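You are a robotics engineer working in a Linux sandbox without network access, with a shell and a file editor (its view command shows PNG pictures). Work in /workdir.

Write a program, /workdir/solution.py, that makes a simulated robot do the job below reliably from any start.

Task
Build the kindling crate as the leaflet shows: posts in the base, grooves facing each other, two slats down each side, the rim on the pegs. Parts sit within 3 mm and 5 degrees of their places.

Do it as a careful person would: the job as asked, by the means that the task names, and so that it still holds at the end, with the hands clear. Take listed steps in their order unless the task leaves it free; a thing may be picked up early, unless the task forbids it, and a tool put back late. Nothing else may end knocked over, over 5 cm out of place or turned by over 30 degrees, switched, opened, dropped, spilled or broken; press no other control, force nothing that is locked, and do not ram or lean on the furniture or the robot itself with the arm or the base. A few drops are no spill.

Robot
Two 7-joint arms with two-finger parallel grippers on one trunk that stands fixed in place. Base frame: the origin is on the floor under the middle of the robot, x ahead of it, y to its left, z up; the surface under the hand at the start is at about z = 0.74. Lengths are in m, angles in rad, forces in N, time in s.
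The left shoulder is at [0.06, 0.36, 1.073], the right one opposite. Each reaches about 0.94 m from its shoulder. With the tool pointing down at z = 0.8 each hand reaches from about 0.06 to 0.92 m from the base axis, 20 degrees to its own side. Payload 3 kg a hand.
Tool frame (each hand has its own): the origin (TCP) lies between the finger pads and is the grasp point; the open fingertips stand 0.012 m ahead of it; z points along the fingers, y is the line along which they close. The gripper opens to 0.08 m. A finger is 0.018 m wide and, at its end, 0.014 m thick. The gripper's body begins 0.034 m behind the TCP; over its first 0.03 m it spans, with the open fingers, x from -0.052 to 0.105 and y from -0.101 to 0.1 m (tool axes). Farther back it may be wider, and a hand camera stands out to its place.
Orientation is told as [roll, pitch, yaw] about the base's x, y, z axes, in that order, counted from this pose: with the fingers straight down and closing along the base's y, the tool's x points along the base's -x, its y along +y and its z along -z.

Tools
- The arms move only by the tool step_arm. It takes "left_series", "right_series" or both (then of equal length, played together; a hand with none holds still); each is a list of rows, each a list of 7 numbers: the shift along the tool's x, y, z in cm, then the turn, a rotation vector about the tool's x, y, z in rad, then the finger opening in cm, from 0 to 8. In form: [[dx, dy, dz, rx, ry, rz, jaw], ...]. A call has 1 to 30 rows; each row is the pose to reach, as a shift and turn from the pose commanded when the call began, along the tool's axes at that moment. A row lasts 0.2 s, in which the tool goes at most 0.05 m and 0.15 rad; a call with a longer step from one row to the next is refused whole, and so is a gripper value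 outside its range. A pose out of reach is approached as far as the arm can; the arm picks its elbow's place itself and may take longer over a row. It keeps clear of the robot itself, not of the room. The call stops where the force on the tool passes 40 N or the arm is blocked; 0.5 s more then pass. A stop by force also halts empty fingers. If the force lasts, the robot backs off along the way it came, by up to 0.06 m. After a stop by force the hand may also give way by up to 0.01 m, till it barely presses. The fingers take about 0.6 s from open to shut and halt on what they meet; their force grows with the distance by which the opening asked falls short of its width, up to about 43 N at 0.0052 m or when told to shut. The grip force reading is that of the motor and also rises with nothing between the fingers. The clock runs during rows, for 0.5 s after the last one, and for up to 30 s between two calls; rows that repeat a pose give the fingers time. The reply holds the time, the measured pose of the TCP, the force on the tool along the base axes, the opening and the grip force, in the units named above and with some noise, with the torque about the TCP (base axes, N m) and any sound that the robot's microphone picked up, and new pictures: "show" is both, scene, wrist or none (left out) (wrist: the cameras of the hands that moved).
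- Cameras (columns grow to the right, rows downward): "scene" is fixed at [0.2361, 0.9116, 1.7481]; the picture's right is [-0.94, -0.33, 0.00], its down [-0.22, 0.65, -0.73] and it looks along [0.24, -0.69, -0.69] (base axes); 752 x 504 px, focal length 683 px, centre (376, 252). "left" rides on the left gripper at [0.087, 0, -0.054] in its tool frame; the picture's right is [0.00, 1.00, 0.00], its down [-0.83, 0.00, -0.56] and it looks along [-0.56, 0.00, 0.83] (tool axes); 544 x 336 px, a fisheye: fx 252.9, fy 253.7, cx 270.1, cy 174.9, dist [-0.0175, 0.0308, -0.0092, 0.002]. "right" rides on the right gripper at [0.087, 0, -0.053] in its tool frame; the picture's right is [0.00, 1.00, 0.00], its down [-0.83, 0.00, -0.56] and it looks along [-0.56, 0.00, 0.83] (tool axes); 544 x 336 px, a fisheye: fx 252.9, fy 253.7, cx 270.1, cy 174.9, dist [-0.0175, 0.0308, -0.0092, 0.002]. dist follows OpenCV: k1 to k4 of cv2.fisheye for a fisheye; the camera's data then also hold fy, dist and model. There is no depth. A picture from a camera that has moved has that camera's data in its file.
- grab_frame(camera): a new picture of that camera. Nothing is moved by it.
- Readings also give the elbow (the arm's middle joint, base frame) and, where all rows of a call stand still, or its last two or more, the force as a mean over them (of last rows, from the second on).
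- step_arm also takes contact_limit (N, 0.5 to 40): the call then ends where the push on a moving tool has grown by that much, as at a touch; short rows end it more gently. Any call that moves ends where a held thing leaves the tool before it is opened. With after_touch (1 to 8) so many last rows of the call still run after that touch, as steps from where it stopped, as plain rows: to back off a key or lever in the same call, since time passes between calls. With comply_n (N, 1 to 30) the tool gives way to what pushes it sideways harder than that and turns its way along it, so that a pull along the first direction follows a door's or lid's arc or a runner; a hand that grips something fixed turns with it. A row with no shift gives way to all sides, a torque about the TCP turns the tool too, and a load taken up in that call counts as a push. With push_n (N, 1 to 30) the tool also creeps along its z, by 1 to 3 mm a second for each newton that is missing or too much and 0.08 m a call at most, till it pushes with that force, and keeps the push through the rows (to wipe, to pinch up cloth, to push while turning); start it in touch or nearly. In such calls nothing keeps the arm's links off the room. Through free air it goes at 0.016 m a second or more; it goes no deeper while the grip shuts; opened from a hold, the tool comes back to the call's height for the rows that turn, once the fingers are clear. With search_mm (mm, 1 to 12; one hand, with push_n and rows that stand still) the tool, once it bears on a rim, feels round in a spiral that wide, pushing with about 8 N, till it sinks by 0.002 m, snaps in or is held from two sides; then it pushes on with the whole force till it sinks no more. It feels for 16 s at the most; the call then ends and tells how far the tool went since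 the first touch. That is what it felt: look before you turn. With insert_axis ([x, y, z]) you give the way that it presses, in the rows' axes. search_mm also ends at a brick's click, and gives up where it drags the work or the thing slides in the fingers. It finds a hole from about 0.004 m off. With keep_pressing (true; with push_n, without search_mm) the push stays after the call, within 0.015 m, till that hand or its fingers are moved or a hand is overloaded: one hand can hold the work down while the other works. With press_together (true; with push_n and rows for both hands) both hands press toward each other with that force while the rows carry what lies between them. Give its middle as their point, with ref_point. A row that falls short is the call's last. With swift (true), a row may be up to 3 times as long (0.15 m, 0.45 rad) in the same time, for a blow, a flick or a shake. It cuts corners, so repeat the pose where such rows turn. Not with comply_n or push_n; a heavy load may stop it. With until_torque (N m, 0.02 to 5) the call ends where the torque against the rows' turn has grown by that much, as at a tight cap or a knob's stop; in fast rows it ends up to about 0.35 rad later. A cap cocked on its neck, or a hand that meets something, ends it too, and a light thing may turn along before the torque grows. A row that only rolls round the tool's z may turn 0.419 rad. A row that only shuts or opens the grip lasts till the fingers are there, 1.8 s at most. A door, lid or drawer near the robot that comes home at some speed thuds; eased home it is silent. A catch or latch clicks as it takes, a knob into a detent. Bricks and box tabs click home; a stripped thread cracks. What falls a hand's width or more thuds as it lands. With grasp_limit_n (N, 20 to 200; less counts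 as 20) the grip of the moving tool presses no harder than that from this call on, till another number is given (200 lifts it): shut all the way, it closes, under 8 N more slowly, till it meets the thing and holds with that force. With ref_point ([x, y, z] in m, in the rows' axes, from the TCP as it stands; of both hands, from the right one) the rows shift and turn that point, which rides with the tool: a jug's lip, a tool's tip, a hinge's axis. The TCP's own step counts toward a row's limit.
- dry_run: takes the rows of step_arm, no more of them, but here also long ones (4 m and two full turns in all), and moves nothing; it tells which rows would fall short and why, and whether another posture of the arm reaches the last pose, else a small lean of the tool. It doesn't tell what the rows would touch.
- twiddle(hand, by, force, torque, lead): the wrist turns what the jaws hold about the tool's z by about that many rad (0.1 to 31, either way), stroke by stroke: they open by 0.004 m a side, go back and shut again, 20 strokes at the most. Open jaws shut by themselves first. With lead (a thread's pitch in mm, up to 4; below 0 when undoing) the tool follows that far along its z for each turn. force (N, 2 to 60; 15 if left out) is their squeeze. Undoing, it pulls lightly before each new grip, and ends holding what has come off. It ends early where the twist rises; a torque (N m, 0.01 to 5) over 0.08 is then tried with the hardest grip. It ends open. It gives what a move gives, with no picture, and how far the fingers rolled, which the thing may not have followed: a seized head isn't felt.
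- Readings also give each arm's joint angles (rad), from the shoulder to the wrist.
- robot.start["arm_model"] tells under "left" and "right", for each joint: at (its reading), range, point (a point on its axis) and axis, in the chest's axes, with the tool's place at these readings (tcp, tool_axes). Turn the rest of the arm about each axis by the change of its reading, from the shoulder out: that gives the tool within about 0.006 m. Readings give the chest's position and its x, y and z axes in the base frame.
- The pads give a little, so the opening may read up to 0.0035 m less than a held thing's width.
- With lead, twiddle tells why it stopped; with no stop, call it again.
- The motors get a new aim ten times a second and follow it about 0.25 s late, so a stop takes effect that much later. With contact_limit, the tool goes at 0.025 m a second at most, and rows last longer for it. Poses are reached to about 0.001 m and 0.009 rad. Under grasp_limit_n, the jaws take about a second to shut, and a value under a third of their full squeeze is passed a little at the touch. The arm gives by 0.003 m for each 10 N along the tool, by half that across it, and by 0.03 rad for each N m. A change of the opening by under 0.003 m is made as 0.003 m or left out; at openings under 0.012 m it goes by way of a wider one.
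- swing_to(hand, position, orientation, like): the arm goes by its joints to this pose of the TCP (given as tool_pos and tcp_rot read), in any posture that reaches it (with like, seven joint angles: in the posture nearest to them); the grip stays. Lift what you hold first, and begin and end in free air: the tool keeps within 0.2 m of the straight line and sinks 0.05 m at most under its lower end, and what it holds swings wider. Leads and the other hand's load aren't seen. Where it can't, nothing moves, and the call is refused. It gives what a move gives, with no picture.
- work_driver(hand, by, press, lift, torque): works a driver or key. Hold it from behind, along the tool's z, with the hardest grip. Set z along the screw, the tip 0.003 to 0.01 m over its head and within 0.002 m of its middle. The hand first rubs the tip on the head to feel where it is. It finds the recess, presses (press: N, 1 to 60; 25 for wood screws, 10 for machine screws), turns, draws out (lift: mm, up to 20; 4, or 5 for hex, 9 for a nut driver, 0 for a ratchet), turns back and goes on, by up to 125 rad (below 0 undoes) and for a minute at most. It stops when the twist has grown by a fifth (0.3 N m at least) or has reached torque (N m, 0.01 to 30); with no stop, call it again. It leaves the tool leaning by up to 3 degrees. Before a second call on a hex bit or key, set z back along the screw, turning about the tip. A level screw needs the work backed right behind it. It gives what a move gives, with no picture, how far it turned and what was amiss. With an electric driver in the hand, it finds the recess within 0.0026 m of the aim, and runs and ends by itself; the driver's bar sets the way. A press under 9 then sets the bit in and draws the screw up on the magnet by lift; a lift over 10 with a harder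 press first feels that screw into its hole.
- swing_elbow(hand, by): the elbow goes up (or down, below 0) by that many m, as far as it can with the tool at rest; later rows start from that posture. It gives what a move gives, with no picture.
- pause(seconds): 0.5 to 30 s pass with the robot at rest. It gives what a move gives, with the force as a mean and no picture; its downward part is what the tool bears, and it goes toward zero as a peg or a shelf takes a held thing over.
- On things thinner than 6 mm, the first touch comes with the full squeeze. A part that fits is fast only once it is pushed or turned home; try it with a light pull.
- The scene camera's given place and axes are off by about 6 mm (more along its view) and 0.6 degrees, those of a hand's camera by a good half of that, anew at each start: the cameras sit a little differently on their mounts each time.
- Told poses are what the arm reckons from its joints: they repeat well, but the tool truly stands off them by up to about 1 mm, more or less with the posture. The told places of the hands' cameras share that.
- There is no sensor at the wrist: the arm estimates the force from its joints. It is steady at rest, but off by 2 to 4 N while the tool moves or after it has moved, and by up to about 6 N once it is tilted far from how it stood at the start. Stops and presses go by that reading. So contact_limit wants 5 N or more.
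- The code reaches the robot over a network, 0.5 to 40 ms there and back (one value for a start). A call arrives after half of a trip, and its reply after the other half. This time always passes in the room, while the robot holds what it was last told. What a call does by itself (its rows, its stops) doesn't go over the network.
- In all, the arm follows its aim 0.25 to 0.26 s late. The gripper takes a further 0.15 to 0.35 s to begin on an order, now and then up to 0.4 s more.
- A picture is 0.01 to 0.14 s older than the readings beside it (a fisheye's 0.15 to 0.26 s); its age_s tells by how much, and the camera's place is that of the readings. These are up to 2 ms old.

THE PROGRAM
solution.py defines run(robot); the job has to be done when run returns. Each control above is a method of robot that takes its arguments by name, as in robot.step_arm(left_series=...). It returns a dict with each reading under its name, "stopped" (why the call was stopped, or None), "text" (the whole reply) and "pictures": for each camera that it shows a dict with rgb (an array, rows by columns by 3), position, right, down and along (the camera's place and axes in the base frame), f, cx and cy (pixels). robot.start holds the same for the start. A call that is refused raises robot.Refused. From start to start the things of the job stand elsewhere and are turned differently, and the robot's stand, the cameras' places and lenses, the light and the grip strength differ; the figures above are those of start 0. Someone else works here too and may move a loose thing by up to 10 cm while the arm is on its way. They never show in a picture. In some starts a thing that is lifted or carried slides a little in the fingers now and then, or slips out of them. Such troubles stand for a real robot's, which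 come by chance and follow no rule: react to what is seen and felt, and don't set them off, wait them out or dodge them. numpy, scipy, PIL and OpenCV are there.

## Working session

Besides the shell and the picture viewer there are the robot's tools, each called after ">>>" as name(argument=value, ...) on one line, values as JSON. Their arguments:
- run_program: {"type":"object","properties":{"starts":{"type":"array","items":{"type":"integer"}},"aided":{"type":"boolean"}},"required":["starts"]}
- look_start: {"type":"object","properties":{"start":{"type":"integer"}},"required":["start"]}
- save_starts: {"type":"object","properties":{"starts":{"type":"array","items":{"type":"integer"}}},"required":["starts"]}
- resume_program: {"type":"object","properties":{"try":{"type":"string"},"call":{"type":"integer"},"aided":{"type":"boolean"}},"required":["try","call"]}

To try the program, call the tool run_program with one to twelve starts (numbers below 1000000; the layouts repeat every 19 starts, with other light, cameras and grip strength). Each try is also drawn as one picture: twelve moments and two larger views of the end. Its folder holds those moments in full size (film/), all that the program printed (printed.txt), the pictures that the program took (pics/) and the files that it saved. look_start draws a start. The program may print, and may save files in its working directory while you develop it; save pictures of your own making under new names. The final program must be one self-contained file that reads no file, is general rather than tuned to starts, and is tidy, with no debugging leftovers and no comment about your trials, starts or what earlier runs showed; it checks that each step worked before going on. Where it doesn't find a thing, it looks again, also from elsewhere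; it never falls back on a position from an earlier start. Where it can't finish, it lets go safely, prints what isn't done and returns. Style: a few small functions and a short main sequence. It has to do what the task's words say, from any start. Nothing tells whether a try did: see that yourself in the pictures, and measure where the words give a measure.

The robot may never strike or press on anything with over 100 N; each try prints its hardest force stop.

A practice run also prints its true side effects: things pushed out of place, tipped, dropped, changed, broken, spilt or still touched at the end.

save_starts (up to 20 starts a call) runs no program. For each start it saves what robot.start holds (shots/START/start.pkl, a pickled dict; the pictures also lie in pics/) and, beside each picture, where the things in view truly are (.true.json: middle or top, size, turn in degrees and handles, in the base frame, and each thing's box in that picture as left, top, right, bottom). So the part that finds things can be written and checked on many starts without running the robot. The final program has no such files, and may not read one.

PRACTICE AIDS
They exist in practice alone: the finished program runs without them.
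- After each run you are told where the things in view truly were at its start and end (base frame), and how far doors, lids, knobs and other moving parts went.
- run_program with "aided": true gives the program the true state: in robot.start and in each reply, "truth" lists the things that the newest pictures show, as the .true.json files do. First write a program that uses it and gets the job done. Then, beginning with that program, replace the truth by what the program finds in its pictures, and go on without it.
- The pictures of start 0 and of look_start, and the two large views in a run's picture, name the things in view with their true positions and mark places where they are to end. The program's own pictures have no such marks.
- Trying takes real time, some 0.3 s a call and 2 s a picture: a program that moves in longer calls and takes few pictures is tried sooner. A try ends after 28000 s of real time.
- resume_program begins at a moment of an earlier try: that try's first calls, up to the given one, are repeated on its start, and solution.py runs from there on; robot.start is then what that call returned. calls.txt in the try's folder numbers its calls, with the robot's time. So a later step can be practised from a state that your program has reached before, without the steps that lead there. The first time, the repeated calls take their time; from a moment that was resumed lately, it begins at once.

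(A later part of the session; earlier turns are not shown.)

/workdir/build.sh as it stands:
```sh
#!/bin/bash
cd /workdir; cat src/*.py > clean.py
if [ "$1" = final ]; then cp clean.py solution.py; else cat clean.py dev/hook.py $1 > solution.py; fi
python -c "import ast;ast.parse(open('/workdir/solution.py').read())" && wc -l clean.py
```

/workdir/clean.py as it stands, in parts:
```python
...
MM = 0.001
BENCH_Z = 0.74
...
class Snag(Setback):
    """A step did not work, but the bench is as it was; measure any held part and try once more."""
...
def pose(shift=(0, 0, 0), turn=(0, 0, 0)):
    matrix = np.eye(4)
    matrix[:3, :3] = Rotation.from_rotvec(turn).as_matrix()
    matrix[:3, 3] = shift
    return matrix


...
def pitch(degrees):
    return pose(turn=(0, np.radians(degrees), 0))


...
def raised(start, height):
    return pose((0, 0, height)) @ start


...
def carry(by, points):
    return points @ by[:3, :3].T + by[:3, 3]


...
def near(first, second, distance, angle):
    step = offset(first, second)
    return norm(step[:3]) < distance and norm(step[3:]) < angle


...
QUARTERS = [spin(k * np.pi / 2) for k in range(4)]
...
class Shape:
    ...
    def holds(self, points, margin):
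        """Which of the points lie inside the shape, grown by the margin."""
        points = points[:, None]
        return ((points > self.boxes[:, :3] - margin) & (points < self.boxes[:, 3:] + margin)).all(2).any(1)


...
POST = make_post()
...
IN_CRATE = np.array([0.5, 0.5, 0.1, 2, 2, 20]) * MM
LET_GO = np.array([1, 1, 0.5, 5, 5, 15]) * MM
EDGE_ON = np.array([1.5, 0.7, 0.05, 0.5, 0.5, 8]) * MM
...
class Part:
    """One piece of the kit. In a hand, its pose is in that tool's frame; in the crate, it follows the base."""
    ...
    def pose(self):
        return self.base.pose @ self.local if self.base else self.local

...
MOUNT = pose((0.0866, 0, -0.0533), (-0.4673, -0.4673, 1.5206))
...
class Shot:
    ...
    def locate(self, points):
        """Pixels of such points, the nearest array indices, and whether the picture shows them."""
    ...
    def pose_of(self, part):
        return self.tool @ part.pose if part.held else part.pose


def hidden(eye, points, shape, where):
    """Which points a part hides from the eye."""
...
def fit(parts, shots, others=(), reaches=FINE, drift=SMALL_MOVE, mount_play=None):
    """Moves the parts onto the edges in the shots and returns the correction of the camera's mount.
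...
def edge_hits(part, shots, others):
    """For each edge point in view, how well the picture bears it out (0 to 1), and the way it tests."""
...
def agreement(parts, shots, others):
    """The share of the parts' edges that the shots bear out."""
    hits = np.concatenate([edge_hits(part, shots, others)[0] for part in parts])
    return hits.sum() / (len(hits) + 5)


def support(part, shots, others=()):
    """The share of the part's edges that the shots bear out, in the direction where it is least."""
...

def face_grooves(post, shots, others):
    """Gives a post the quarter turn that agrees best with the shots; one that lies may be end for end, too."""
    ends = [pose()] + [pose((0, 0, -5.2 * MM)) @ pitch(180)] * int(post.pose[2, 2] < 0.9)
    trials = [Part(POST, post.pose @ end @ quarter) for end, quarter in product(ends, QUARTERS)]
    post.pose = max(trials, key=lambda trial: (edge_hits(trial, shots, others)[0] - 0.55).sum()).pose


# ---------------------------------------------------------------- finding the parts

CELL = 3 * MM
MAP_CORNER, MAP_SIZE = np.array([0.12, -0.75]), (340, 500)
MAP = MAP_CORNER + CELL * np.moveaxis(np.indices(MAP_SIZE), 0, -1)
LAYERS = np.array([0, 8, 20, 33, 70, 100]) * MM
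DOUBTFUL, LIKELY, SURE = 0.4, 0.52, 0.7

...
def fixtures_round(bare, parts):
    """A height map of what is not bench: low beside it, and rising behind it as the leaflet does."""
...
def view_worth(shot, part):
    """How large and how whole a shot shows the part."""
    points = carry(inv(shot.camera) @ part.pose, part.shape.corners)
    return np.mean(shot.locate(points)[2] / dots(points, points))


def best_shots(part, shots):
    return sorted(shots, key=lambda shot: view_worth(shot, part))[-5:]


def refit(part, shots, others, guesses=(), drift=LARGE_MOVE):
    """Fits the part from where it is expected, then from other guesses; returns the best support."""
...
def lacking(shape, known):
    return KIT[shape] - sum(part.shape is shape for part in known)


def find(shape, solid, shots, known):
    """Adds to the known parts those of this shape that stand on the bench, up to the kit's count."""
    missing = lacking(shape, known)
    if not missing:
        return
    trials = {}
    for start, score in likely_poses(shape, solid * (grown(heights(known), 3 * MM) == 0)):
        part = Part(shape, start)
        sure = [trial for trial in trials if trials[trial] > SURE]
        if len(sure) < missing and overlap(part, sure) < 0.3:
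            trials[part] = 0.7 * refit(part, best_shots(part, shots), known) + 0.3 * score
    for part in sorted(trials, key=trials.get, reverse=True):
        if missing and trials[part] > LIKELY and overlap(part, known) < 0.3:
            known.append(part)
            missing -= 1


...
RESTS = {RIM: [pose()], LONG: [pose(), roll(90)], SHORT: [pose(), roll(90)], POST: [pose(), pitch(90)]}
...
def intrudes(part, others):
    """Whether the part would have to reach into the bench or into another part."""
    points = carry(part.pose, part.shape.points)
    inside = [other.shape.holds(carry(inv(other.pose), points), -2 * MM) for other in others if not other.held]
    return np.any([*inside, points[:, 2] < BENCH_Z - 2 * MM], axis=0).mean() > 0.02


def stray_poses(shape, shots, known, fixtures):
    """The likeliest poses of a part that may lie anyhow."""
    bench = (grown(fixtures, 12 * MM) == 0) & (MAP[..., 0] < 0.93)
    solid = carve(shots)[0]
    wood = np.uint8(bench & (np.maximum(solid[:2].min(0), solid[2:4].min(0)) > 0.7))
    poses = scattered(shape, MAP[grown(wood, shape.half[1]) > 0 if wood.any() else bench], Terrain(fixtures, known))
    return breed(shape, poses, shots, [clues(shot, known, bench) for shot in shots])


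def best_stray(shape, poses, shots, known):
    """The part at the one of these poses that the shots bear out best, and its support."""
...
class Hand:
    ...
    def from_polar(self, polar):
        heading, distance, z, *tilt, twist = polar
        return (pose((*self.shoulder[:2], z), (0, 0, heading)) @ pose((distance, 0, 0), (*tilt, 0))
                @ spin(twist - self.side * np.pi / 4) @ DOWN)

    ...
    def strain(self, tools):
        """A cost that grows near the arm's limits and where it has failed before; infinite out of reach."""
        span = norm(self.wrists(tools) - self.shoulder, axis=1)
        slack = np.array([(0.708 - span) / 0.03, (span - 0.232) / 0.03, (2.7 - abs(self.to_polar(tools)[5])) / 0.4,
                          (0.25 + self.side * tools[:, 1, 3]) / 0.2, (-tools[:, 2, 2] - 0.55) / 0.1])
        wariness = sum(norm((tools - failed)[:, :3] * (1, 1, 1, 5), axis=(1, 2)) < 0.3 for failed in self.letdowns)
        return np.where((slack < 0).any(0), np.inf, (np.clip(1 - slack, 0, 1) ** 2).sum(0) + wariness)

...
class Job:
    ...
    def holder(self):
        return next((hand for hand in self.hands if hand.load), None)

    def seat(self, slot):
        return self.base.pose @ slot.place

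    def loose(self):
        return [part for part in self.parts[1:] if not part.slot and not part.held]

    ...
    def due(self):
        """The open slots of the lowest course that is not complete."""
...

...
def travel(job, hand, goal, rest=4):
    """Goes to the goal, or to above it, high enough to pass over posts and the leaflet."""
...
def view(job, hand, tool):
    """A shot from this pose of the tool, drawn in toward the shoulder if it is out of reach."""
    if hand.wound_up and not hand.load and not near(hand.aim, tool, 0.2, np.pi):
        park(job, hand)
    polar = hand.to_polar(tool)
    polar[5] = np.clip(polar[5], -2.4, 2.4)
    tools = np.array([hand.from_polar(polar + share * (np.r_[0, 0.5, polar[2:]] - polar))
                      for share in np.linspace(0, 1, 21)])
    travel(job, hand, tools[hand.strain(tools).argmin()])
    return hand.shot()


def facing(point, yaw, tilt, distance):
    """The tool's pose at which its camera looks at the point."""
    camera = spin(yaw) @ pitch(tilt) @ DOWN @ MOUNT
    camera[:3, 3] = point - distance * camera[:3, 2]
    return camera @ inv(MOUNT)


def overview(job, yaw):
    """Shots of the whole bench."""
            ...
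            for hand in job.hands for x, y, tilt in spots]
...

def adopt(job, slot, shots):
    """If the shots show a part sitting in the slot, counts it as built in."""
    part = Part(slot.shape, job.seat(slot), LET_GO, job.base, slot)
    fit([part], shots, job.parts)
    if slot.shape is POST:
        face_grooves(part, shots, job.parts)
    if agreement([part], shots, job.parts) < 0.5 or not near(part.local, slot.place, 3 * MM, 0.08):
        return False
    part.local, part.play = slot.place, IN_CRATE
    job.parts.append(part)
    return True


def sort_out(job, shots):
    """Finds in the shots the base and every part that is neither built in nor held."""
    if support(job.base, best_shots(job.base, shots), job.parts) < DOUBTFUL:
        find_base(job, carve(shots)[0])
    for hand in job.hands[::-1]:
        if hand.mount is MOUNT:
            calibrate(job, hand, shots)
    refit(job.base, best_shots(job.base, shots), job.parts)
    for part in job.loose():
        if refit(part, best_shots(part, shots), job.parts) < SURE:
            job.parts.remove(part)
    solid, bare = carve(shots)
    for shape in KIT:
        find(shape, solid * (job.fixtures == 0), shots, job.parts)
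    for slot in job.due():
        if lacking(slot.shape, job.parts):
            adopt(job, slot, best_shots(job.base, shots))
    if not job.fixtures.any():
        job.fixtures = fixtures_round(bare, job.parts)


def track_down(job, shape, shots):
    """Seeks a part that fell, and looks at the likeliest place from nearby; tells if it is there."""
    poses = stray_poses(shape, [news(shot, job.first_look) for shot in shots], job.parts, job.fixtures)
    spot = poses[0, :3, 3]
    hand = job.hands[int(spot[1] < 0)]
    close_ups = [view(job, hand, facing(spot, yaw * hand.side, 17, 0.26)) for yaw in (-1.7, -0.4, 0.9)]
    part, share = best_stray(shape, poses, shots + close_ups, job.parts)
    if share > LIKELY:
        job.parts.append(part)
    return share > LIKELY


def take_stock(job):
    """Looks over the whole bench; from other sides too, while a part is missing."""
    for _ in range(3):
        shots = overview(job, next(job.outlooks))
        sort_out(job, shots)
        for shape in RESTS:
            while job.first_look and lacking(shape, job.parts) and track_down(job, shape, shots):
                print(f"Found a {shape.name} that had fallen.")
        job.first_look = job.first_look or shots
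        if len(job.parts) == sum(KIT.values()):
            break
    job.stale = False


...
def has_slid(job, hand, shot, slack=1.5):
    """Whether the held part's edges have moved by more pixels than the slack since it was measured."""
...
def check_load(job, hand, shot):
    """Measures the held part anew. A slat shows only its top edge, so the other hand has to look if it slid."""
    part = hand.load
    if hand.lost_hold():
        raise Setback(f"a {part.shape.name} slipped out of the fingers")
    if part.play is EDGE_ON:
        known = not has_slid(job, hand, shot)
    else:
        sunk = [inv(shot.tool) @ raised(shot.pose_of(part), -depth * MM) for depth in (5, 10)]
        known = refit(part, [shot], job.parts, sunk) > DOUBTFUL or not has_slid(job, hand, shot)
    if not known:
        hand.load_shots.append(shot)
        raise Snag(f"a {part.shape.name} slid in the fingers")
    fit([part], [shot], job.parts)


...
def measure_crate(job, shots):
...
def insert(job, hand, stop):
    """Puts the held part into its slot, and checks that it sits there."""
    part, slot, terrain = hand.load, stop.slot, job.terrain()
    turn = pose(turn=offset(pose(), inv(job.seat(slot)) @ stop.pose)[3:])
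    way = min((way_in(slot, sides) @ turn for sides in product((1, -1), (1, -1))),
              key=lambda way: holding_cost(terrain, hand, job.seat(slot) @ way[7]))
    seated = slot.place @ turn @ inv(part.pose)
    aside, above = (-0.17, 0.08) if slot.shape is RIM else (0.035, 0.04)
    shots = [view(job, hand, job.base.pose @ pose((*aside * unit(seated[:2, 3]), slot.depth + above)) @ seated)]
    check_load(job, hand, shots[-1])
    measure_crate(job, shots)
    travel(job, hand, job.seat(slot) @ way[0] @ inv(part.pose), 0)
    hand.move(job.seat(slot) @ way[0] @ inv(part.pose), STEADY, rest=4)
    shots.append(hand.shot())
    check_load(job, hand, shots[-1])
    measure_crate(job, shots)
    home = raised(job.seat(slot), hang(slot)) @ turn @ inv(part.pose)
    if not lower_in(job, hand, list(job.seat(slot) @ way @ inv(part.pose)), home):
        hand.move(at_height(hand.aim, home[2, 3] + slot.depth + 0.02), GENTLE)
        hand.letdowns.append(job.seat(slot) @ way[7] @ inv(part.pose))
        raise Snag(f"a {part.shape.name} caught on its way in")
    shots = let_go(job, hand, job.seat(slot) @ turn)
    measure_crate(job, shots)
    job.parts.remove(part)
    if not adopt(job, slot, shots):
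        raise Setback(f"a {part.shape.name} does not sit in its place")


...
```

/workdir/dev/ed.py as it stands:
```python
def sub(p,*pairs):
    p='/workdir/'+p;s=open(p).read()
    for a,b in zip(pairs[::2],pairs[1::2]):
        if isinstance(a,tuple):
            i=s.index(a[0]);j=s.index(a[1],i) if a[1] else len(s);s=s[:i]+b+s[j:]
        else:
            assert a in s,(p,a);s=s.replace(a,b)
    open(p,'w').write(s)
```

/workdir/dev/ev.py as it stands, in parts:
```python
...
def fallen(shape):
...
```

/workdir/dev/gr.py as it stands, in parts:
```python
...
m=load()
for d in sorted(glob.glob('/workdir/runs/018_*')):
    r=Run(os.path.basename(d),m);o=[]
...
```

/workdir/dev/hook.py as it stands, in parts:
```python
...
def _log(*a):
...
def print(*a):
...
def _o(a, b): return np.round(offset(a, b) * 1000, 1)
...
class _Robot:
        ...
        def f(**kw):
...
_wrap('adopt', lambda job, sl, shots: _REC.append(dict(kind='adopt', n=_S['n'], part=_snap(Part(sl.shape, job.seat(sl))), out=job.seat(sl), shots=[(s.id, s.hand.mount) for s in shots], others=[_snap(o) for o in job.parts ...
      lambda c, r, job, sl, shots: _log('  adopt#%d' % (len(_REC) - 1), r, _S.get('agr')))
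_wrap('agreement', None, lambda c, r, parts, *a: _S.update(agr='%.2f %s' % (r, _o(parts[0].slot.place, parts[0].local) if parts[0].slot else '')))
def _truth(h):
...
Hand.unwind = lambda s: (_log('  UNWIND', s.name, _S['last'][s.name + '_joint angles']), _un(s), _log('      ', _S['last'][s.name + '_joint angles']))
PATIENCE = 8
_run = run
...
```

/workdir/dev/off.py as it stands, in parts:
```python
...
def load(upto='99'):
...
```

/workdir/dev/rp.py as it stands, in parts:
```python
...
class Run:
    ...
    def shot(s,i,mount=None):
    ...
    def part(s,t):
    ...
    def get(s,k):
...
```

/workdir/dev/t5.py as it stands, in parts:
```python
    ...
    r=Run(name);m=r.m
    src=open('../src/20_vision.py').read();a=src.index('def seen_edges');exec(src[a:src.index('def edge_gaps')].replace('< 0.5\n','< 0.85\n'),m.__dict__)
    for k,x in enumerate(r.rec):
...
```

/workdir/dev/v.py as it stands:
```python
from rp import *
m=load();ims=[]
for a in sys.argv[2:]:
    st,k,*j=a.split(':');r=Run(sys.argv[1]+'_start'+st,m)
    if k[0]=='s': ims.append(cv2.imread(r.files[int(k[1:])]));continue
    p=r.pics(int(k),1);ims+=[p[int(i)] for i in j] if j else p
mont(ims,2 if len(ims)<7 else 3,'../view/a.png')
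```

View /workdir/view/a.png

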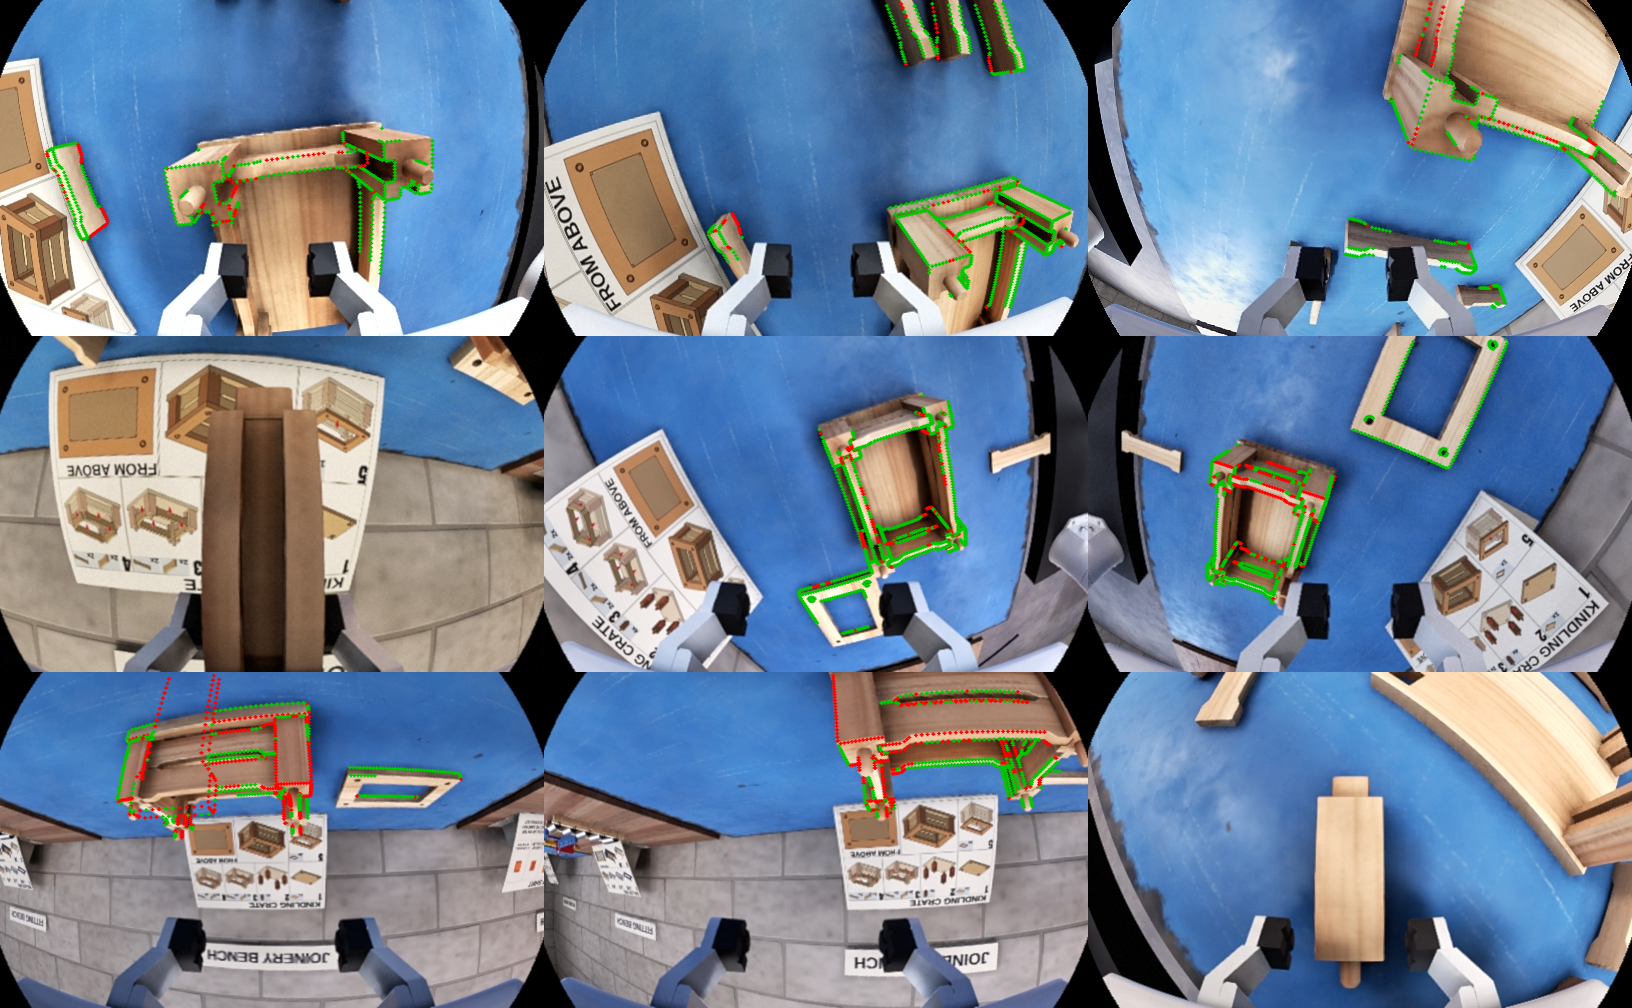

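```bash
cd /workdir/dev; export OMP_NUM_THREADS=1; cat > gr2.py <<'E'
from rp import *
from numpy.linalg import inv,norm
m=load();rows=[]
U=np.arange(-14,14.1,1.)*1e-3;Z=np.linspace(-.038,.034,13)
G=np.array([[.018,u,z] for z in Z for u in U])
def face(p,shot,oth,q):
    W=shot.pose_of(p)@q;P=m.carry(W,G);C=m.carry(inv(shot.camera),P);px,cells,sh=shot.locate(C)
    for o in [p]+oth: sh&=~m.hidden(shot.camera[:3,3],P,o.shape,shot.pose_of(o))
    if (shot.camera[:3,3]-P.mean(0))@W[:3,0]<0: return None
    ok=sh.reshape(len(Z),-1).all(1)
    if ok.sum()<3: return None
    px=px.reshape(len(Z),-1,2)[ok];v=np.median(np.log(cv2.remap(shot.layers[...,0].copy(),px.astype(np.float32),None,cv2.INTER_LINEAR)+.01),0)
    return norm(px[:,0]-px[:,-1],axis=1).mean(),ok.mean(),min(v[:5].mean(),v[-5:].mean())-v[9:20].mean()
for d in sorted(glob.glob('/workdir/runs/020_*')+glob.glob('/workdir/runs/018_*')):
    r=Run(os.path.basename(d),m)
    for k,x in enumerate(r.rec):
        if x['kind'] in('refit','stray','adopt') and x['part'][0]=='post' and not x['part'][3] and len(x['shots']) in(2,3):
            p,shots,oth=r.get(k);p.pose=x['out'];oth=[o for o in oth if not o.held]
            if m.support(p,shots,oth)<.5: continue
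            F=[[face(p,s,oth,q) for s in shots] for q in m.QUARTERS]
            if p.pose[2,2]<.9:
                print(d[-2:],k,x['kind'][0],' | '.join('%s%s '%('GGpp'[i],'^-v'[int(round(1-(p.pose@m.QUARTERS[i])[2,0]))])+','.join('%d:%.2f'%(f[0],f[2]) for f in ff if f) for i,ff in enumerate(F)).replace('0.','.'))
            else: rows+=[(i<2,*f) for i,ff in enumerate(F) for f in ff if f]
R=np.array(rows)
for lo,hi in((0,5),(5,9),(9,14),(14,20),(20,99)):
    print(lo,hi,*[(int(k.sum()),np.percentile(R[k,3],[1,5,50,95,99]).round(2)) for g in(1,0) for k in [(R[:,0]==g)&(R[:,1]>=lo)&(R[:,1]<hi)] if k.any()])
E
python gr2.py
```

```text
21 59 s G-  | Gv  | p- 6:-.31,8:.01 | p^ 30:-.03,29:-.05,30:-.07
21 62 r G- 18:1.37 | Gv  | p-  | p^ 33:-.05,63:-.15
21 64 r G- 10:-.13 | Gv  | p- 16:-.75 | p^ 37:-.05,31:-.02
21 84 r G-  | Gv  | p- 10:-.73 | p^ 27:-.07,57:-.12
21 114 s G- 8:-.16,6:-.20 | Gv  | p- 7:-.73 | p^ 28:-.12,29:-.14,28:-.12
21 117 r Gv  | G- 15:-.62 | p^ 32:-.10,63:-.04 | p- 
21 119 r Gv  | G- 16:-.50 | p^ 31:-.10,63:-.04 | p- 
21 121 r Gv  | G- 15:-.05 | p^ 31:-.15,30:-.04 | p- 17:-.33
21 154 s Gv  | G-  | p^ 29:-.12,28:-.17,29:-.15 | p- 7:-.31,7:-.34
21 157 r G-  | Gv  | p- 10:.19 | p^ 27:-.07,57:-.05
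21 159 r Gv  | G- 24:.56 | p^ 28:-.07,57:-.20 | p- 
21 161 r G-  | Gv  | p- 10:.10 | p^ 27:-.03,57:-.08
21 163 r Gv  | G- 24:.54 | p^ 28:-.07,57:-.23 | p- 
23 52 s Gv  | G- 7:-1.36,7:-1.22 | p^ 28:-.02,28:-.00,28:-.01 | p- 7:-.46
23 98 s G- 8:-.39,6:-.24 | Gv  | p-  | p^ 22:-.04,25:-.02
23 101 r G- 22:-.34 | Gv  | p-  | p^ 30:-.00,72:-.28
23 103 r G- 22:.31 | Gv  | p- 24:-.44 | p^ 41:-.07,33:-.09
23 147 s Gv  | G-  | p^ 27:-.05,28:-.03 | p- 6:-.50,7:-.85
23 150 r Gv  | G- 3:-.78 | p^ 30:-.00,53:-.01 | p- 
23 265 r Gv  | G-  | p^ 27:.01,54:-.02 | p- 24:-.34
26 62 s Gv  | G- 6:-.63 | p^ 28:-.05,29:-.01 | p- 
26 106 s G^ 28:.59,27:.52,28:.44 | G-  | pv  | p- 6:.06,8:.28
26 109 r G-  | G^ 31:.94,58:.90 | p- 19:-.25 | pv 
26 111 r G-  | G^ 28:.89,54:.80 | p- 20:-.35 | pv 
26 113 r G- 18:-.24 | G^ 30:.71,28:.75 | p- 18:-.38 | pv 
26 115 r G^ 57:.87 | G-  | pv  | p- 
26 117 r G-  | G^ 27:.89,54:.40 | p- 24:-.41 | pv 
26 119 r G-  | G^ 57:.89 | p-  | pv 
28 60 s G^ 28:.52,27:.63,29:.55 | G- 7:-.50,6:-.49 | pv  | p- 
28 81 r G^ 26:.57,55:.60 | G-  | pv  | p- 10:-.46
29 63 s G- 6:-.00 | Gv  | p- 6:.20,6:-.04 | p^ 26:-.02,27:-.00,27:-.01
29 66 r Gv  | G- 18:.69 | p^ 31:-.01,59:-.01 | p- 
29 68 r Gv  | G-  | p^ 32:-.05,58:-.12 | p- 19:-.29
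29 70 r Gv  | G- 14:-.38 | p^ 33:-.00,31:-.03 | p- 12:-.34
29 132 s Gv  | G- 7:-.53,6:-.33 | p^ 27:-.09,28:-.05,28:-.03 | p- 7:-.39
29 135 r G-  | Gv  | p- 10:.00 | p^ 26:-.01,53:-.01
29 137 r G-  | Gv  | p- 10:-.48 | p^ 26:-.16,53:-.15
29 139 r Gv  | G-  | p^ 27:-.11,54:-.01 | p- 24:-.61
29 141 r G-  | Gv  | p- 10:.22 | p^ 25:-.01,53:-.02
29 192 r G-  | Gv  | p- 10:-.57 | p^ 26:-.15,53:-.14
29 194 r Gv  | G-  | p^ 27:-.00,54:-.02 | p- 24:-.66
29 196 r G-  | Gv  | p- 10:-.46 | p^ 26:-.16,53:-.15
29 198 r Gv  | G-  | p^ 27:-.06,54:-.02 | p- 24:-.68
29 200 r G-  | Gv  | p- 10:-.44 | p^ 26:-.16,53:-.14
29 202 r Gv  | G-  | p^ 27:-.10,54:-.05 | p- 24:-.66
29 204 r G-  | Gv  | p- 10:-.50 | p^ 26:-.16,53:-.14
29 206 r Gv  | G-  | p^ 27:-.07,54:-.01 | p- 24:-.64
30 83 s Gv  | G- 7:-.03 | p^ 28:-.08,28:-.04,28:-.02 | p- 6:-.03,7:-.04
30 86 r Gv  | G-  | p^ 30:-.03,57:-.02 | p- 10:-.04
30 91 r Gv  | G- 5:-.33 | p^ 30:.05,27:-.12 | p- 9:-.35
30 102 r Gv  | G-  | p^ 31:-.07,54:-.13 | p- 
30 160 s G^ 27:.93,27:.99,28:1.15 | G- 6:-.45,6:-.37 | pv  | p- 
30 163 r G^ 26:.96,54:.77 | G-  | pv  | p- 10:-.33
32 71 s G- 7:-.15,6:-.11 | G^ 29:.40,27:.55,29:.42 | p-  | pv 
32 101 r G-  | G^ 30:.72,59:.63 | p- 15:-.55 | pv 
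32 131 s G-  | G^ 28:.46,27:.40,29:.35 | p- 7:.01,6:-.07 | pv 
32 134 r G-  | G^ 32:.51,58:.49 | p- 17:-.29 | pv 
32 136 r G- 15:.20 | G^ 31:.43,30:.80 | p- 14:-.34 | pv 
32 138 r G^ 26:.44,54:.40 | G-  | pv  | p- 10:.10
32 140 r G^ 26:.43,54:.43 | G-  | pv  | p- 10:-.02
33 60 s Gv  | G-  | p^  | p- 
33 63 r Gv  | G-  | p^ 26:-.01,53:-.42 | p- 24:-.38
33 79 r Gv  | G- 11:.18 | p^ 27:-.02,50:-.02 | p- 
33 130 s G^ 27:.85,27:.60,26:.66 | G- 6:-.44,6:-.30 | pv  | p- 7:-.79
33 142 r G^ 27:.55,56:.53 | G- 24:.07 | pv  | p- 
0 5
5 9
9 14
14 20 (2, array([-0.02,  0.08,  1.2 ,  2.32,  2.42])) (2, array([-0.2 , -0.1 ,  0.96,  2.03,  2.13]))
20 99 (204, array([-0.06,  0.91,  1.79,  2.32,  2.46])) (360, array([-0.4 , -0.35, -0.07,  0.07,  0.11]))
```

```bash
cd /workdir/dev; export OMP_NUM_THREADS=1; cat > gr3.py <<'E'
from rp import *
m=load();up=[]
for d in sorted(glob.glob('/workdir/runs/020_*')):
    r=Run(os.path.basename(d),m);o=[]
    for k,x in enumerate(r.rec):
        if x['kind'] in('refit','stray','adopt') and x['part'][0]=='post' and not x['part'][3] and len(x['shots']) in(2,3):
            p,shots,oth=r.get(k);p.pose=x['out'];oth=[o for o in oth if not o.held]
            if m.support(p,shots,oth)<.5: continue
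            sc=[(m.edge_hits(m.Part(m.POST,p.pose@q),shots,oth)[0]-.55).sum() for q in m.QUARTERS]
            if p.pose[2,2]<.9: o.append('%d%s:%.0f'%(k,x['kind'][0],sc[0]-max(sc[1:])))
            else: up.append(sc[0]-max(sc[1:]))
    print(d[-2:],*o)
print(np.sort(up).round()[:20])
E
python gr3.py; python v.py 020 21:157 21:159 29:137 29:139 26:115:0
```

```text
21 59s:12 62r:37 64r:1 84r:4 114s:10 117r:25 119r:25 121r:36 154s:-0 157r:1 159r:44 161r:3 163r:39
23 52s:2 98s:7 101r:48 103r:29 147s:7 150r:0 265r:32
26 62s:1 106s:10 109r:2 111r:6 113r:15 115r:-0 117r:24 119r:0
28 60s:-8 81r:10
29 63s:-1 66r:25 68r:29 70r:31 132s:3 135r:0 137r:2 139r:35 141r:2 192r:2 194r:35 196r:3 198r:31 200r:0 202r:35 204r:1 206r:31
30 83s:1 86r:5 91r:10 102r:-0 160s:-9 163r:7
32 71s:12 101r:22 131s:-1 134r:35 136r:41 138r:7 140r:3
33 60s:-1 63r:43 79r:6 130s:1 142r:23
[-61. -59. -39.   4.  17.  23.  23.  24.  24.  24.  24.  24.  24.  24.  27.  28.  28.  28.  28.  28.]
```

View /workdir/view/a.png

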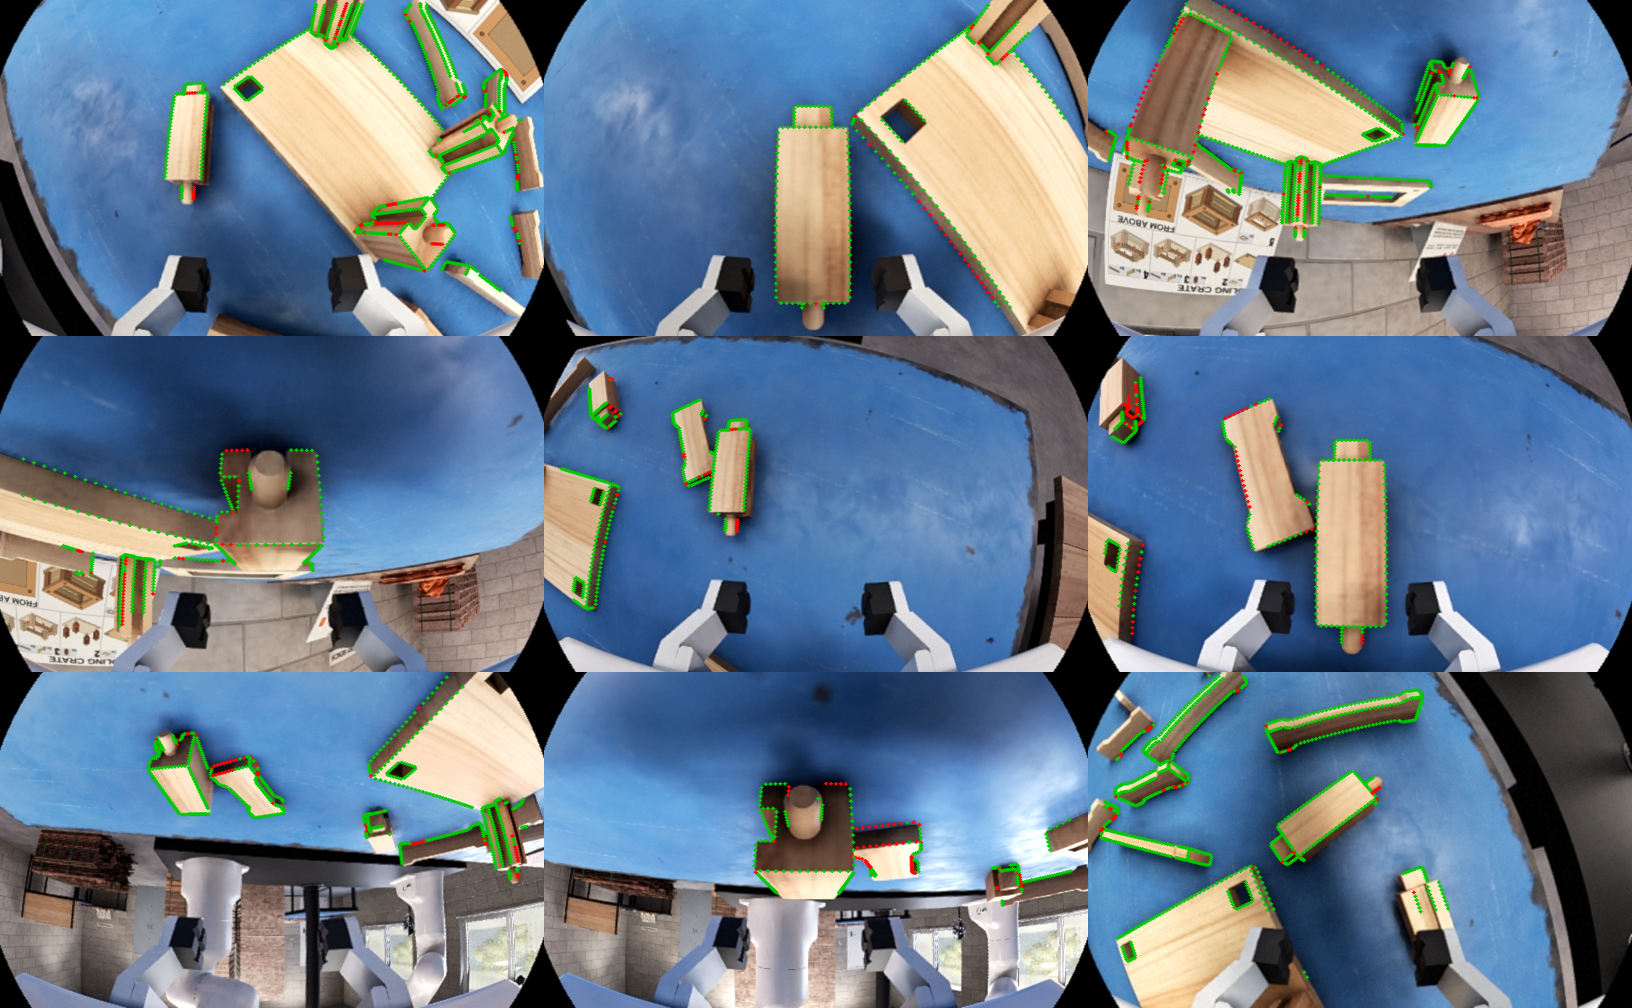

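```bash
cd /workdir/dev; export OMP_NUM_THREADS=1; cat > vw.py <<'E'
from rp import *
m=load();R=[]
for d in sorted(glob.glob('/workdir/runs/020_*')+glob.glob('/workdir/runs/018_*')):
    r=Run(os.path.basename(d),m);o=[]
    for k,x in enumerate(r.rec):
        if x['kind']=='crate' and len(x['shots'])==1:
            _,shots,oth=r.get(k);held=[o.shape.name for o in oth if o.held]
            n=sum(len(m.edge_hits(p,shots,oth)[0]) for p in oth if p.shape is m.BASE or (p.slot and p.shape is m.POST))
            R.append((round(m.view_worth(shots[0],oth[0]),1),n,round(np.degrees(np.arccos(-shots[0].camera[2,2]))),d[-10:],k,held))
for q in sorted(R)[:14]: print(*q)
print(np.percentile([q[0] for q in R],[10,50,90]),np.percentile([q[1] for q in R],[1,5,10,50,90]))
for q in sorted(R,key=lambda q:q[1])[:8]: print(*q)
E
python vw.py
```

```text
0.0 0 79 20_start26 159 ['post']
0.0 0 80 20_start26 121 ['post']
0.0 3 79 20_start26 143 ['post']
0.0 30 79 20_start28 83 ['post']
3.0 110 79 20_start33 81 ['post']
3.1 196 80 20_start29 143 ['post']
3.6 269 79 20_start32 142 ['post']
3.7 147 80 20_start23 152 ['post']
4.0 57 19 20_start33 144 ['post']
4.5 122 34 18_start33 38 ['post']
4.6 96 34 18_start35 27 ['post']
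4.6 204 35 20_start28 74 ['post']
4.7 104 34 18_start30 18 ['post']
4.7 106 35 18_start32 18 ['post']
[ 5.1  8.1 11.5] [  8.13 109.85 131.   350.   506.4 ]
0.0 0 80 20_start26 121 ['post']
0.0 0 79 20_start26 159 ['post']
0.0 3 79 20_start26 143 ['post']
0.0 30 79 20_start28 83 ['post']
4.0 57 19 20_start33 144 ['post']
4.8 85 35 18_start23 36 ['post']
5.0 94 34 20_start26 67 ['post']
4.6 96 34 18_start35 27 ['post']
```

```bash
cd /workdir && grep -h "adopt#" runs/018_*/log.txt runs/020_*/log.txt | awk '$4=="True"{print $5}' | sort -n | head -12 | xargs; grep -h "adopt#" runs/018_*/log.txt runs/020_*/log.txt | awk '$4=="False"{print $5}' | sort -nr | head -12 | xargs; python - <<'E'
import sys; sys.path.insert(0,'dev')
from ed import sub
sub('src/20_vision.py',('def face_grooves',''),'''def face_grooves(post, shots, others):
    """Gives a post the quarter turn that agrees best with the shots.

    One that lies may be end for end, too; as it shows little of its sides, only clear evidence turns it.
    """
    lying = int(post.pose[2, 2] < 0.9)
    ends = [pose()] + [pose((0, 0, -5.2 * MM)) @ pitch(180)] * lying
    poses = [post.pose @ end @ quarter for end, quarter in product(ends, QUARTERS)]
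    scores = [(edge_hits(Part(POST, where), shots, others)[0] - 0.55).sum() for where in poses]
    if max(scores) > scores[0] + 12 * lying:
        post.pose = poses[np.argmax(scores)]


''')
sub('src/30_find.py','def find(shape, solid, shots, known):','def find(shape, solid, shots, known, least):','trials[part] > LIKELY and','trials[part] > least and')
sub('src/60_job.py',
'''    tools = np.array([hand.from_polar(polar + share * (np.r_[0, 0.5, polar[2:]] - polar))
                      for share in np.linspace(0, 1, 21)])
    travel(job, hand, tools[hand.strain(tools).argmin()])''','''    shares = np.linspace(0, 1, 21)
    tools = np.array([hand.from_polar(polar + share * (np.r_[0, 0.5, polar[2:]] - polar)) for share in shares])
    travel(job, hand, tools[(hand.strain(tools) + 12 * norm(tools - tool, axis=1)[:, 3]).argmin()])''',
'    return camera @ inv(MOUNT)\n','''    camera[0, 3] = max(camera[0, 3], 0.22)
    return camera @ inv(MOUNT)


def close_ups(job, where):
    """Slanting shots of a place from three sides."""
    hand = job.holder() or job.hands[int(where[1, 3] < 0)]
    return [view(job, hand, facing(where[:3, 3], yaw * hand.side, -10, 0.28)) for yaw in (-1.7, -0.4, 0.9)]
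''',
'''job.fixtures == 0), shots, job.parts)
    for slot in job.due():
        if lacking(slot.shape, job.parts):
            adopt(job, slot, best_shots(job.base, shots))
    if not job.fixtures.any():
        job.fixtures = fixtures_round(bare, job.parts)
''','''job.fixtures == 0), shots, job.parts, SURE if job.first_look else LIKELY)
    if not job.first_look:
        job.fixtures = fixtures_round(bare, job.parts)
''',
('    spot = poses[0, :3, 3]','    if share > LIKELY'),'    part, share = best_stray(shape, poses, shots + close_ups(job, poses[0]), job.parts)\n',
('def take_stock','        if len(job.parts) =='),'''def seek_missing(job, shots):
    """Looks for the parts that do not stand on the bench: in the open slots, then wherever they may have fallen."""
    for slot in job.due():
        if lacking(slot.shape, job.parts):
            adopt(job, slot, close_ups(job, job.seat(slot)))
    for shape in RESTS:
        while lacking(shape, job.parts) and track_down(job, shape, shots):
            print(f"Found a {shape.name} that had fallen.")


def take_stock(job):
    """Looks over the whole bench; from other sides too, while a part is missing."""
    for _ in range(3):
        shots = overview(job, next(job.outlooks))
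        sort_out(job, shots)
        seek_missing(job, shots)
        job.first_look = job.first_look or shots
''',
'job.parts) < 0.5 or not near(part.local','job.parts) < 0.6 or not near(part.local')
sub('src/70_work.py','''    check_load(job, hand, shots[-1])
    measure_crate(job, shots)
    travel(''','''    check_load(job, hand, shots[-1])
    if view_worth(shots[-1], job.base) < 4.2:
        shots += close_ups(job, job.base.pose)
    measure_crate(job, shots)
    travel(''')
E
./build.sh dev/e6.py; cp clean.py /tmp/c.py; cat clean.py dev/hook.py > /tmp/sol.py; cd dev; export OMP_NUM_THREADS=1 SOL=/tmp/sol.py; (timeout 560 python ev.py 'drop(2)' 3 > /tmp/e1.txt 2>&1 & timeout 560 python ev.py 'fallen("POST")' 14 > /tmp/e2.txt 2>&1; wait); grep -hv -e Warn -e before /tmp/e1.txt /tmp/e2.txt
```

```text
0.58 0.70 0.71 0.72 0.72 0.73 0.74 0.74 0.74 0.75 0.75 0.75
0.91 0.91 0.90 0.87 0.84 0.82 0.82 0.77 0.47 0.41 0.31 0.30
1601 clean.py
[86] EVENT drop post
[86] Trying again: lost.
[142] Found a post that had fallen.
[549] The crate is built.
calls 549 pics 155 real 102 cpu 99 seated 13
== start 3 _drop2 score 13
[94] Found a post that had fallen.
[158] Trying again: a post is turned otherwise than it seemed.
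[242] MOCK load hits base [ 0.34 -0.02  0.85]
[251] Trying again: a post does not sit in its place.
[361] Trying again: no part that is needed can be gripped.
[472] Trying again: no part that is needed can be gripped.
[583] Trying again: no part that is needed can be gripped.
[694] Trying again: no part that is needed can be gripped.
[805] Found a post that had fallen.
[822] Trying again: the crate is not where it was.
[852] Trying again: the crate is not where it was.
[861] Not done; still to be built in: post, long slat, short slat, long slat, short slat, long slat, short slat, long slat, short slat, rim.
calls 861 pics 299 real 393 cpu 388 seated 3
== start 14 _fallenPOST score 2
```

```bash
cd /workdir && dev/L mock14_fallenPOST 200 300 "slat ("; dev/L mock14_fallenPOST 805 825 "slat ("
```

```text
[200] SET DOWN post (0.4890 -0.3930 0.7580 | 90.0 90.0 0.0) right onward 9.2
[204] refit#65 post held [61] sup 0.80 [-0. -0. -0. 0.3 -0.4 0.7]
[212] refit#66 post [62, 63] sup 0.81 [ 0.1 -0.2 -0.2 0.4 -0.1 1.2]
[212] PICK post (0.4891 -0.3932 0.7578 | 166.4 90.0 76.5) right cost 5.8 grasp (-0.0000 0.0000 0.0285 | -0.0 -45.0 0.0) [0, 0, 0]
[216] refit#67 post [64] sup 0.72 [ 0.1 0.3 0.3 -0.4 0.2 1. ]
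[219] refit#68 post [64, 65] sup 0.72 [-0. 0. -0. 0.2 -0. -0.5]
[222] gripped w 0.035625000000000004 F 0
[224] INSERT post [-100. -65. 56.] right polar [ 0.88 0.45 0.83 -0.51 -0.6 -1.49]
[228] refit#69 post held [67] sup 0.43 [ 0.1 0. 3.8 0.2 -27.9 -0.1]
[236] crate#70 [67, 68, 69, 70] hits 0.85/1654 [-0. 0.1 -0. -0.8 -0.1 0. ] [-0.1 -0.1 2.9] [ 0. -0. 3.5] [-0.1 -0. -1.9]
[239] refit#71 post held [71] sup 0.33 [-0. -0. -0. 0.1 -1.3 0.7]
[239] crate#73 [67, 68, 69, 70, 71] hits 0.85/2095 [ 0.1 0. 0.1 0.4 -0.1 -0.1] [-0. -0.1 3. ] [0. 0. 3.2] [-0.1 -0. -1.9]
[242] PRINT MOCK load hits base [ 0.34 -0.02 0.85]
[251] crate#75 [73, 74] hits 0.82/604 [ 0.1 -0.1 -0.1 0. 0.4 -0.1] [-0.2 0. 3.4] [-0.3 0.2 0.3] [ 0. 0.1 -1.8]
[251] adopt#76 False 0.86 [-2.2 -0. 2.1 -1.9 19.5 1.4]
[251] PRINT Trying again: a post does not sit in its place.
[251] TAKE STOCK from shot 75
[277] adopt#97 False 0.82 [-2.3 0.2 2.2 -1.6 21.7 -3.4]
[285] STRAY#106 post (0.3501 -0.0103 0.8205 | -14.3 -4.0 -12.5) sup 0.18 first (0.3454 -0.0115 0.8282 | 13.0 1.7 116.5)
[805] STRAY#530 post (0.3244 0.1126 0.8046 | 0.0 -0.3 -79.8) sup 0.77 first (0.3452 -0.0155 0.8188 | 13.9 -2.9 -168.0)
[805] PRINT Found a post that had fallen.
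[805] base (0.4340 0.0659 0.7489 | 0.0 -0.0 10.0) 
[805] rim (0.6240 0.3870 0.7478 | 0.0 0.0 81.0) 
[805] post (0.3244 0.1126 0.8046 | 0.0 -0.3 -79.8) 
[805] stock#531 mounts [ 3.2 1.4 -1.4 -1.7 -11.5 4.7] [-2. 0.1 1.3 -6.6 -3.5 -9. ]
[805] PICK post (0.3244 0.1126 0.8046 | 0.0 -0.3 -79.8) left cost 9.5 grasp (-0.0000 0.0000 0.0330 | -0.0 -0.0 -0.0) [0, 0, 0]
[811] refit#532 post [285] sup 0.82 [-0. 0.1 -0.2 12. -2.5 -1.6]
[814] refit#533 post [285, 286] sup 0.83 [-0.1 -0.2 0.3 -6.9 4. 0.5]
[817] gripped w 0.035625000000000004 F 0
[819] INSERT post [-100. -65. 56.] left polar [-0.92 0.47 0.84 -0. 0. 1.88]
[822] refit#534 post held [288] sup 0.69 [ 0.4 0. -0.1 0.4 3.9 -0.7]
[822] crate#535 [288] hits 0.40/397 [-0.1 0.1 0.1 -0.2 0.3 1.3] [ -0.5 0.4 -18.1] [-0.1 0.1 -1.5] [0. 0. 0.]
[822] PRINT Trying again: the crate is not where it was.
```

```bash
cd /workdir && python - <<'E'
import sys; sys.path.insert(0,'dev')
from ed import sub
sub('src/35_stray.py',('    points = carry(part.pose, part.shape.points)\n    inside','\n\ndef stray_poses'),'''    points = carry(part.pose, part.shape.points - 2.5 * MM * part.shape.normals.sum(1))
    inside = [other.shape.holds(carry(inv(other.pose), points), 0) for other in others if not other.held]
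    return np.any([*inside, points[:, 2] < BENCH_Z], axis=0).mean() > 0.03
''')
sub('src/60_job.py',('def adopt','\n\ndef sort_out'),'''def adopt(job, slot, shots):
    """Counts a part that the shots show in the slot as built in or, if it sits amiss, as loose."""
    part = Part(slot.shape, job.seat(slot), LET_GO)
    fit([part], shots, job.parts)
    if slot.shape is POST:
        face_grooves(part, shots, job.parts)
    if agreement([part], shots, job.parts) > 0.6:
        sits = near(part.pose, job.seat(slot), 3 * MM, 0.08)
        job.parts.append(Part(slot.shape, job.seat(slot), IN_CRATE, job.base, slot) if sits else part)
''')
sub('src/70_work.py','    if not adopt(job, slot, shots):','    adopt(job, slot, shots)\n    if slot in job.due():',
('    if part.play is EDGE_ON:\n        known','    fit([part], [shot], job.parts)'),'''    expected, slid = part.pose, has_slid(job, hand, shot)
    sunk = [inv(shot.tool) @ raised(shot.pose_of(part), -depth * MM) for depth in (5, 10)]
    share = 0 if part.play is EDGE_ON else refit(part, [shot], job.parts, sunk)
    if slid and share < DOUBTFUL:
        hand.load_shots.append(shot)
        raise Snag(f"a {part.shape.name} slid in the fingers")
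    if slid:
        hand.load_shots = [shot]
    elif share < LIKELY:
        part.pose = expected
''')
sub('dev/hook.py',"_log('  adopt#%d' % (len(_REC) - 1), r, _S.get('agr'))","_log('  adopt#%d' % (len(_REC) - 1), sl not in job.due(), _S['agr'][0], _o(job.seat(sl), _S['agr'][1]))",
"_S.update(agr='%.2f %s' % (r, _o(parts[0].slot.place, parts[0].local) if parts[0].slot else ''))","_S.update(agr=('%.2f' % r, parts[0].pose))")
E
grep -h "held" runs/018_*/log.txt runs/020_*/log.txt | grep refit | grep -v slat | sed 's/.*refit#[0-9]* //;s/[][]/ /g' | awk '{d=sqrt($6*$6+$7*$7+$8*$8); if($5<0.62||d>2.2) print $1,$5,d}' | sort | awk '{printf "%s %s %.1f; ",$1,$2,$3}'; ./build.sh dev/e6.py;  cat clean.py dev/hook.py > /tmp/sol.py; cd dev; export OMP_NUM_THREADS=1 SOL=/tmp/sol.py; (timeout 560 python ev.py 'drop(3)' 7 > /tmp/e1.txt 2>&1 & timeout 560 python ev.py 'fallen("POST")' 14 > /tmp/e2.txt 2>&1; wait); grep -hv -e Warn -e before /tmp/e1.txt /tmp/e2.txt
```

```text
post 0.13 3.9; post 0.60 0.2; post 0.76 3.3; post 0.86 2.6; post 0.87 34.1; rim 0.75 8.8; rim 0.79 8.4; 1602 clean.py
[97] EVENT drop post
[97] Trying again: lost.
[158] Found a post that had fallen.
[523] Trying again: a short slat slid in the fingers.
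[583] The crate is built.
calls 583 pics 163 real 126 cpu 124 seated 13
== start 7 _drop3 score 13
[94] Found a post that had fallen.
[158] Trying again: a post is turned otherwise than it seemed.
[518] The crate is built.
calls 518 pics 146 real 108 cpu 106 seated 13
== start 14 _fallenPOST score 13
```

```bash
cd /workdir && python - <<'E'
import sys; sys.path.insert(0,'dev')
from ed import sub
sub('src/70_work.py',('    share = 0 if part.play is EDGE_ON','    fit([part], [shot], job.parts)'),'''    if part.play is EDGE_ON or refit(part, [shot], job.parts, sunk) < LIKELY:
        part.pose = expected
        if slid:
            hand.load_shots.append(shot)
            raise Snag(f"a {part.shape.name} slid in the fingers")
    elif slid:
        hand.load_shots = [shot]
''')
sub('dev/hook.py','PATIENCE = 8','PATIENCE = 10')
E
./build.sh dev/e6.py
```

```text
1601 clean.py
```

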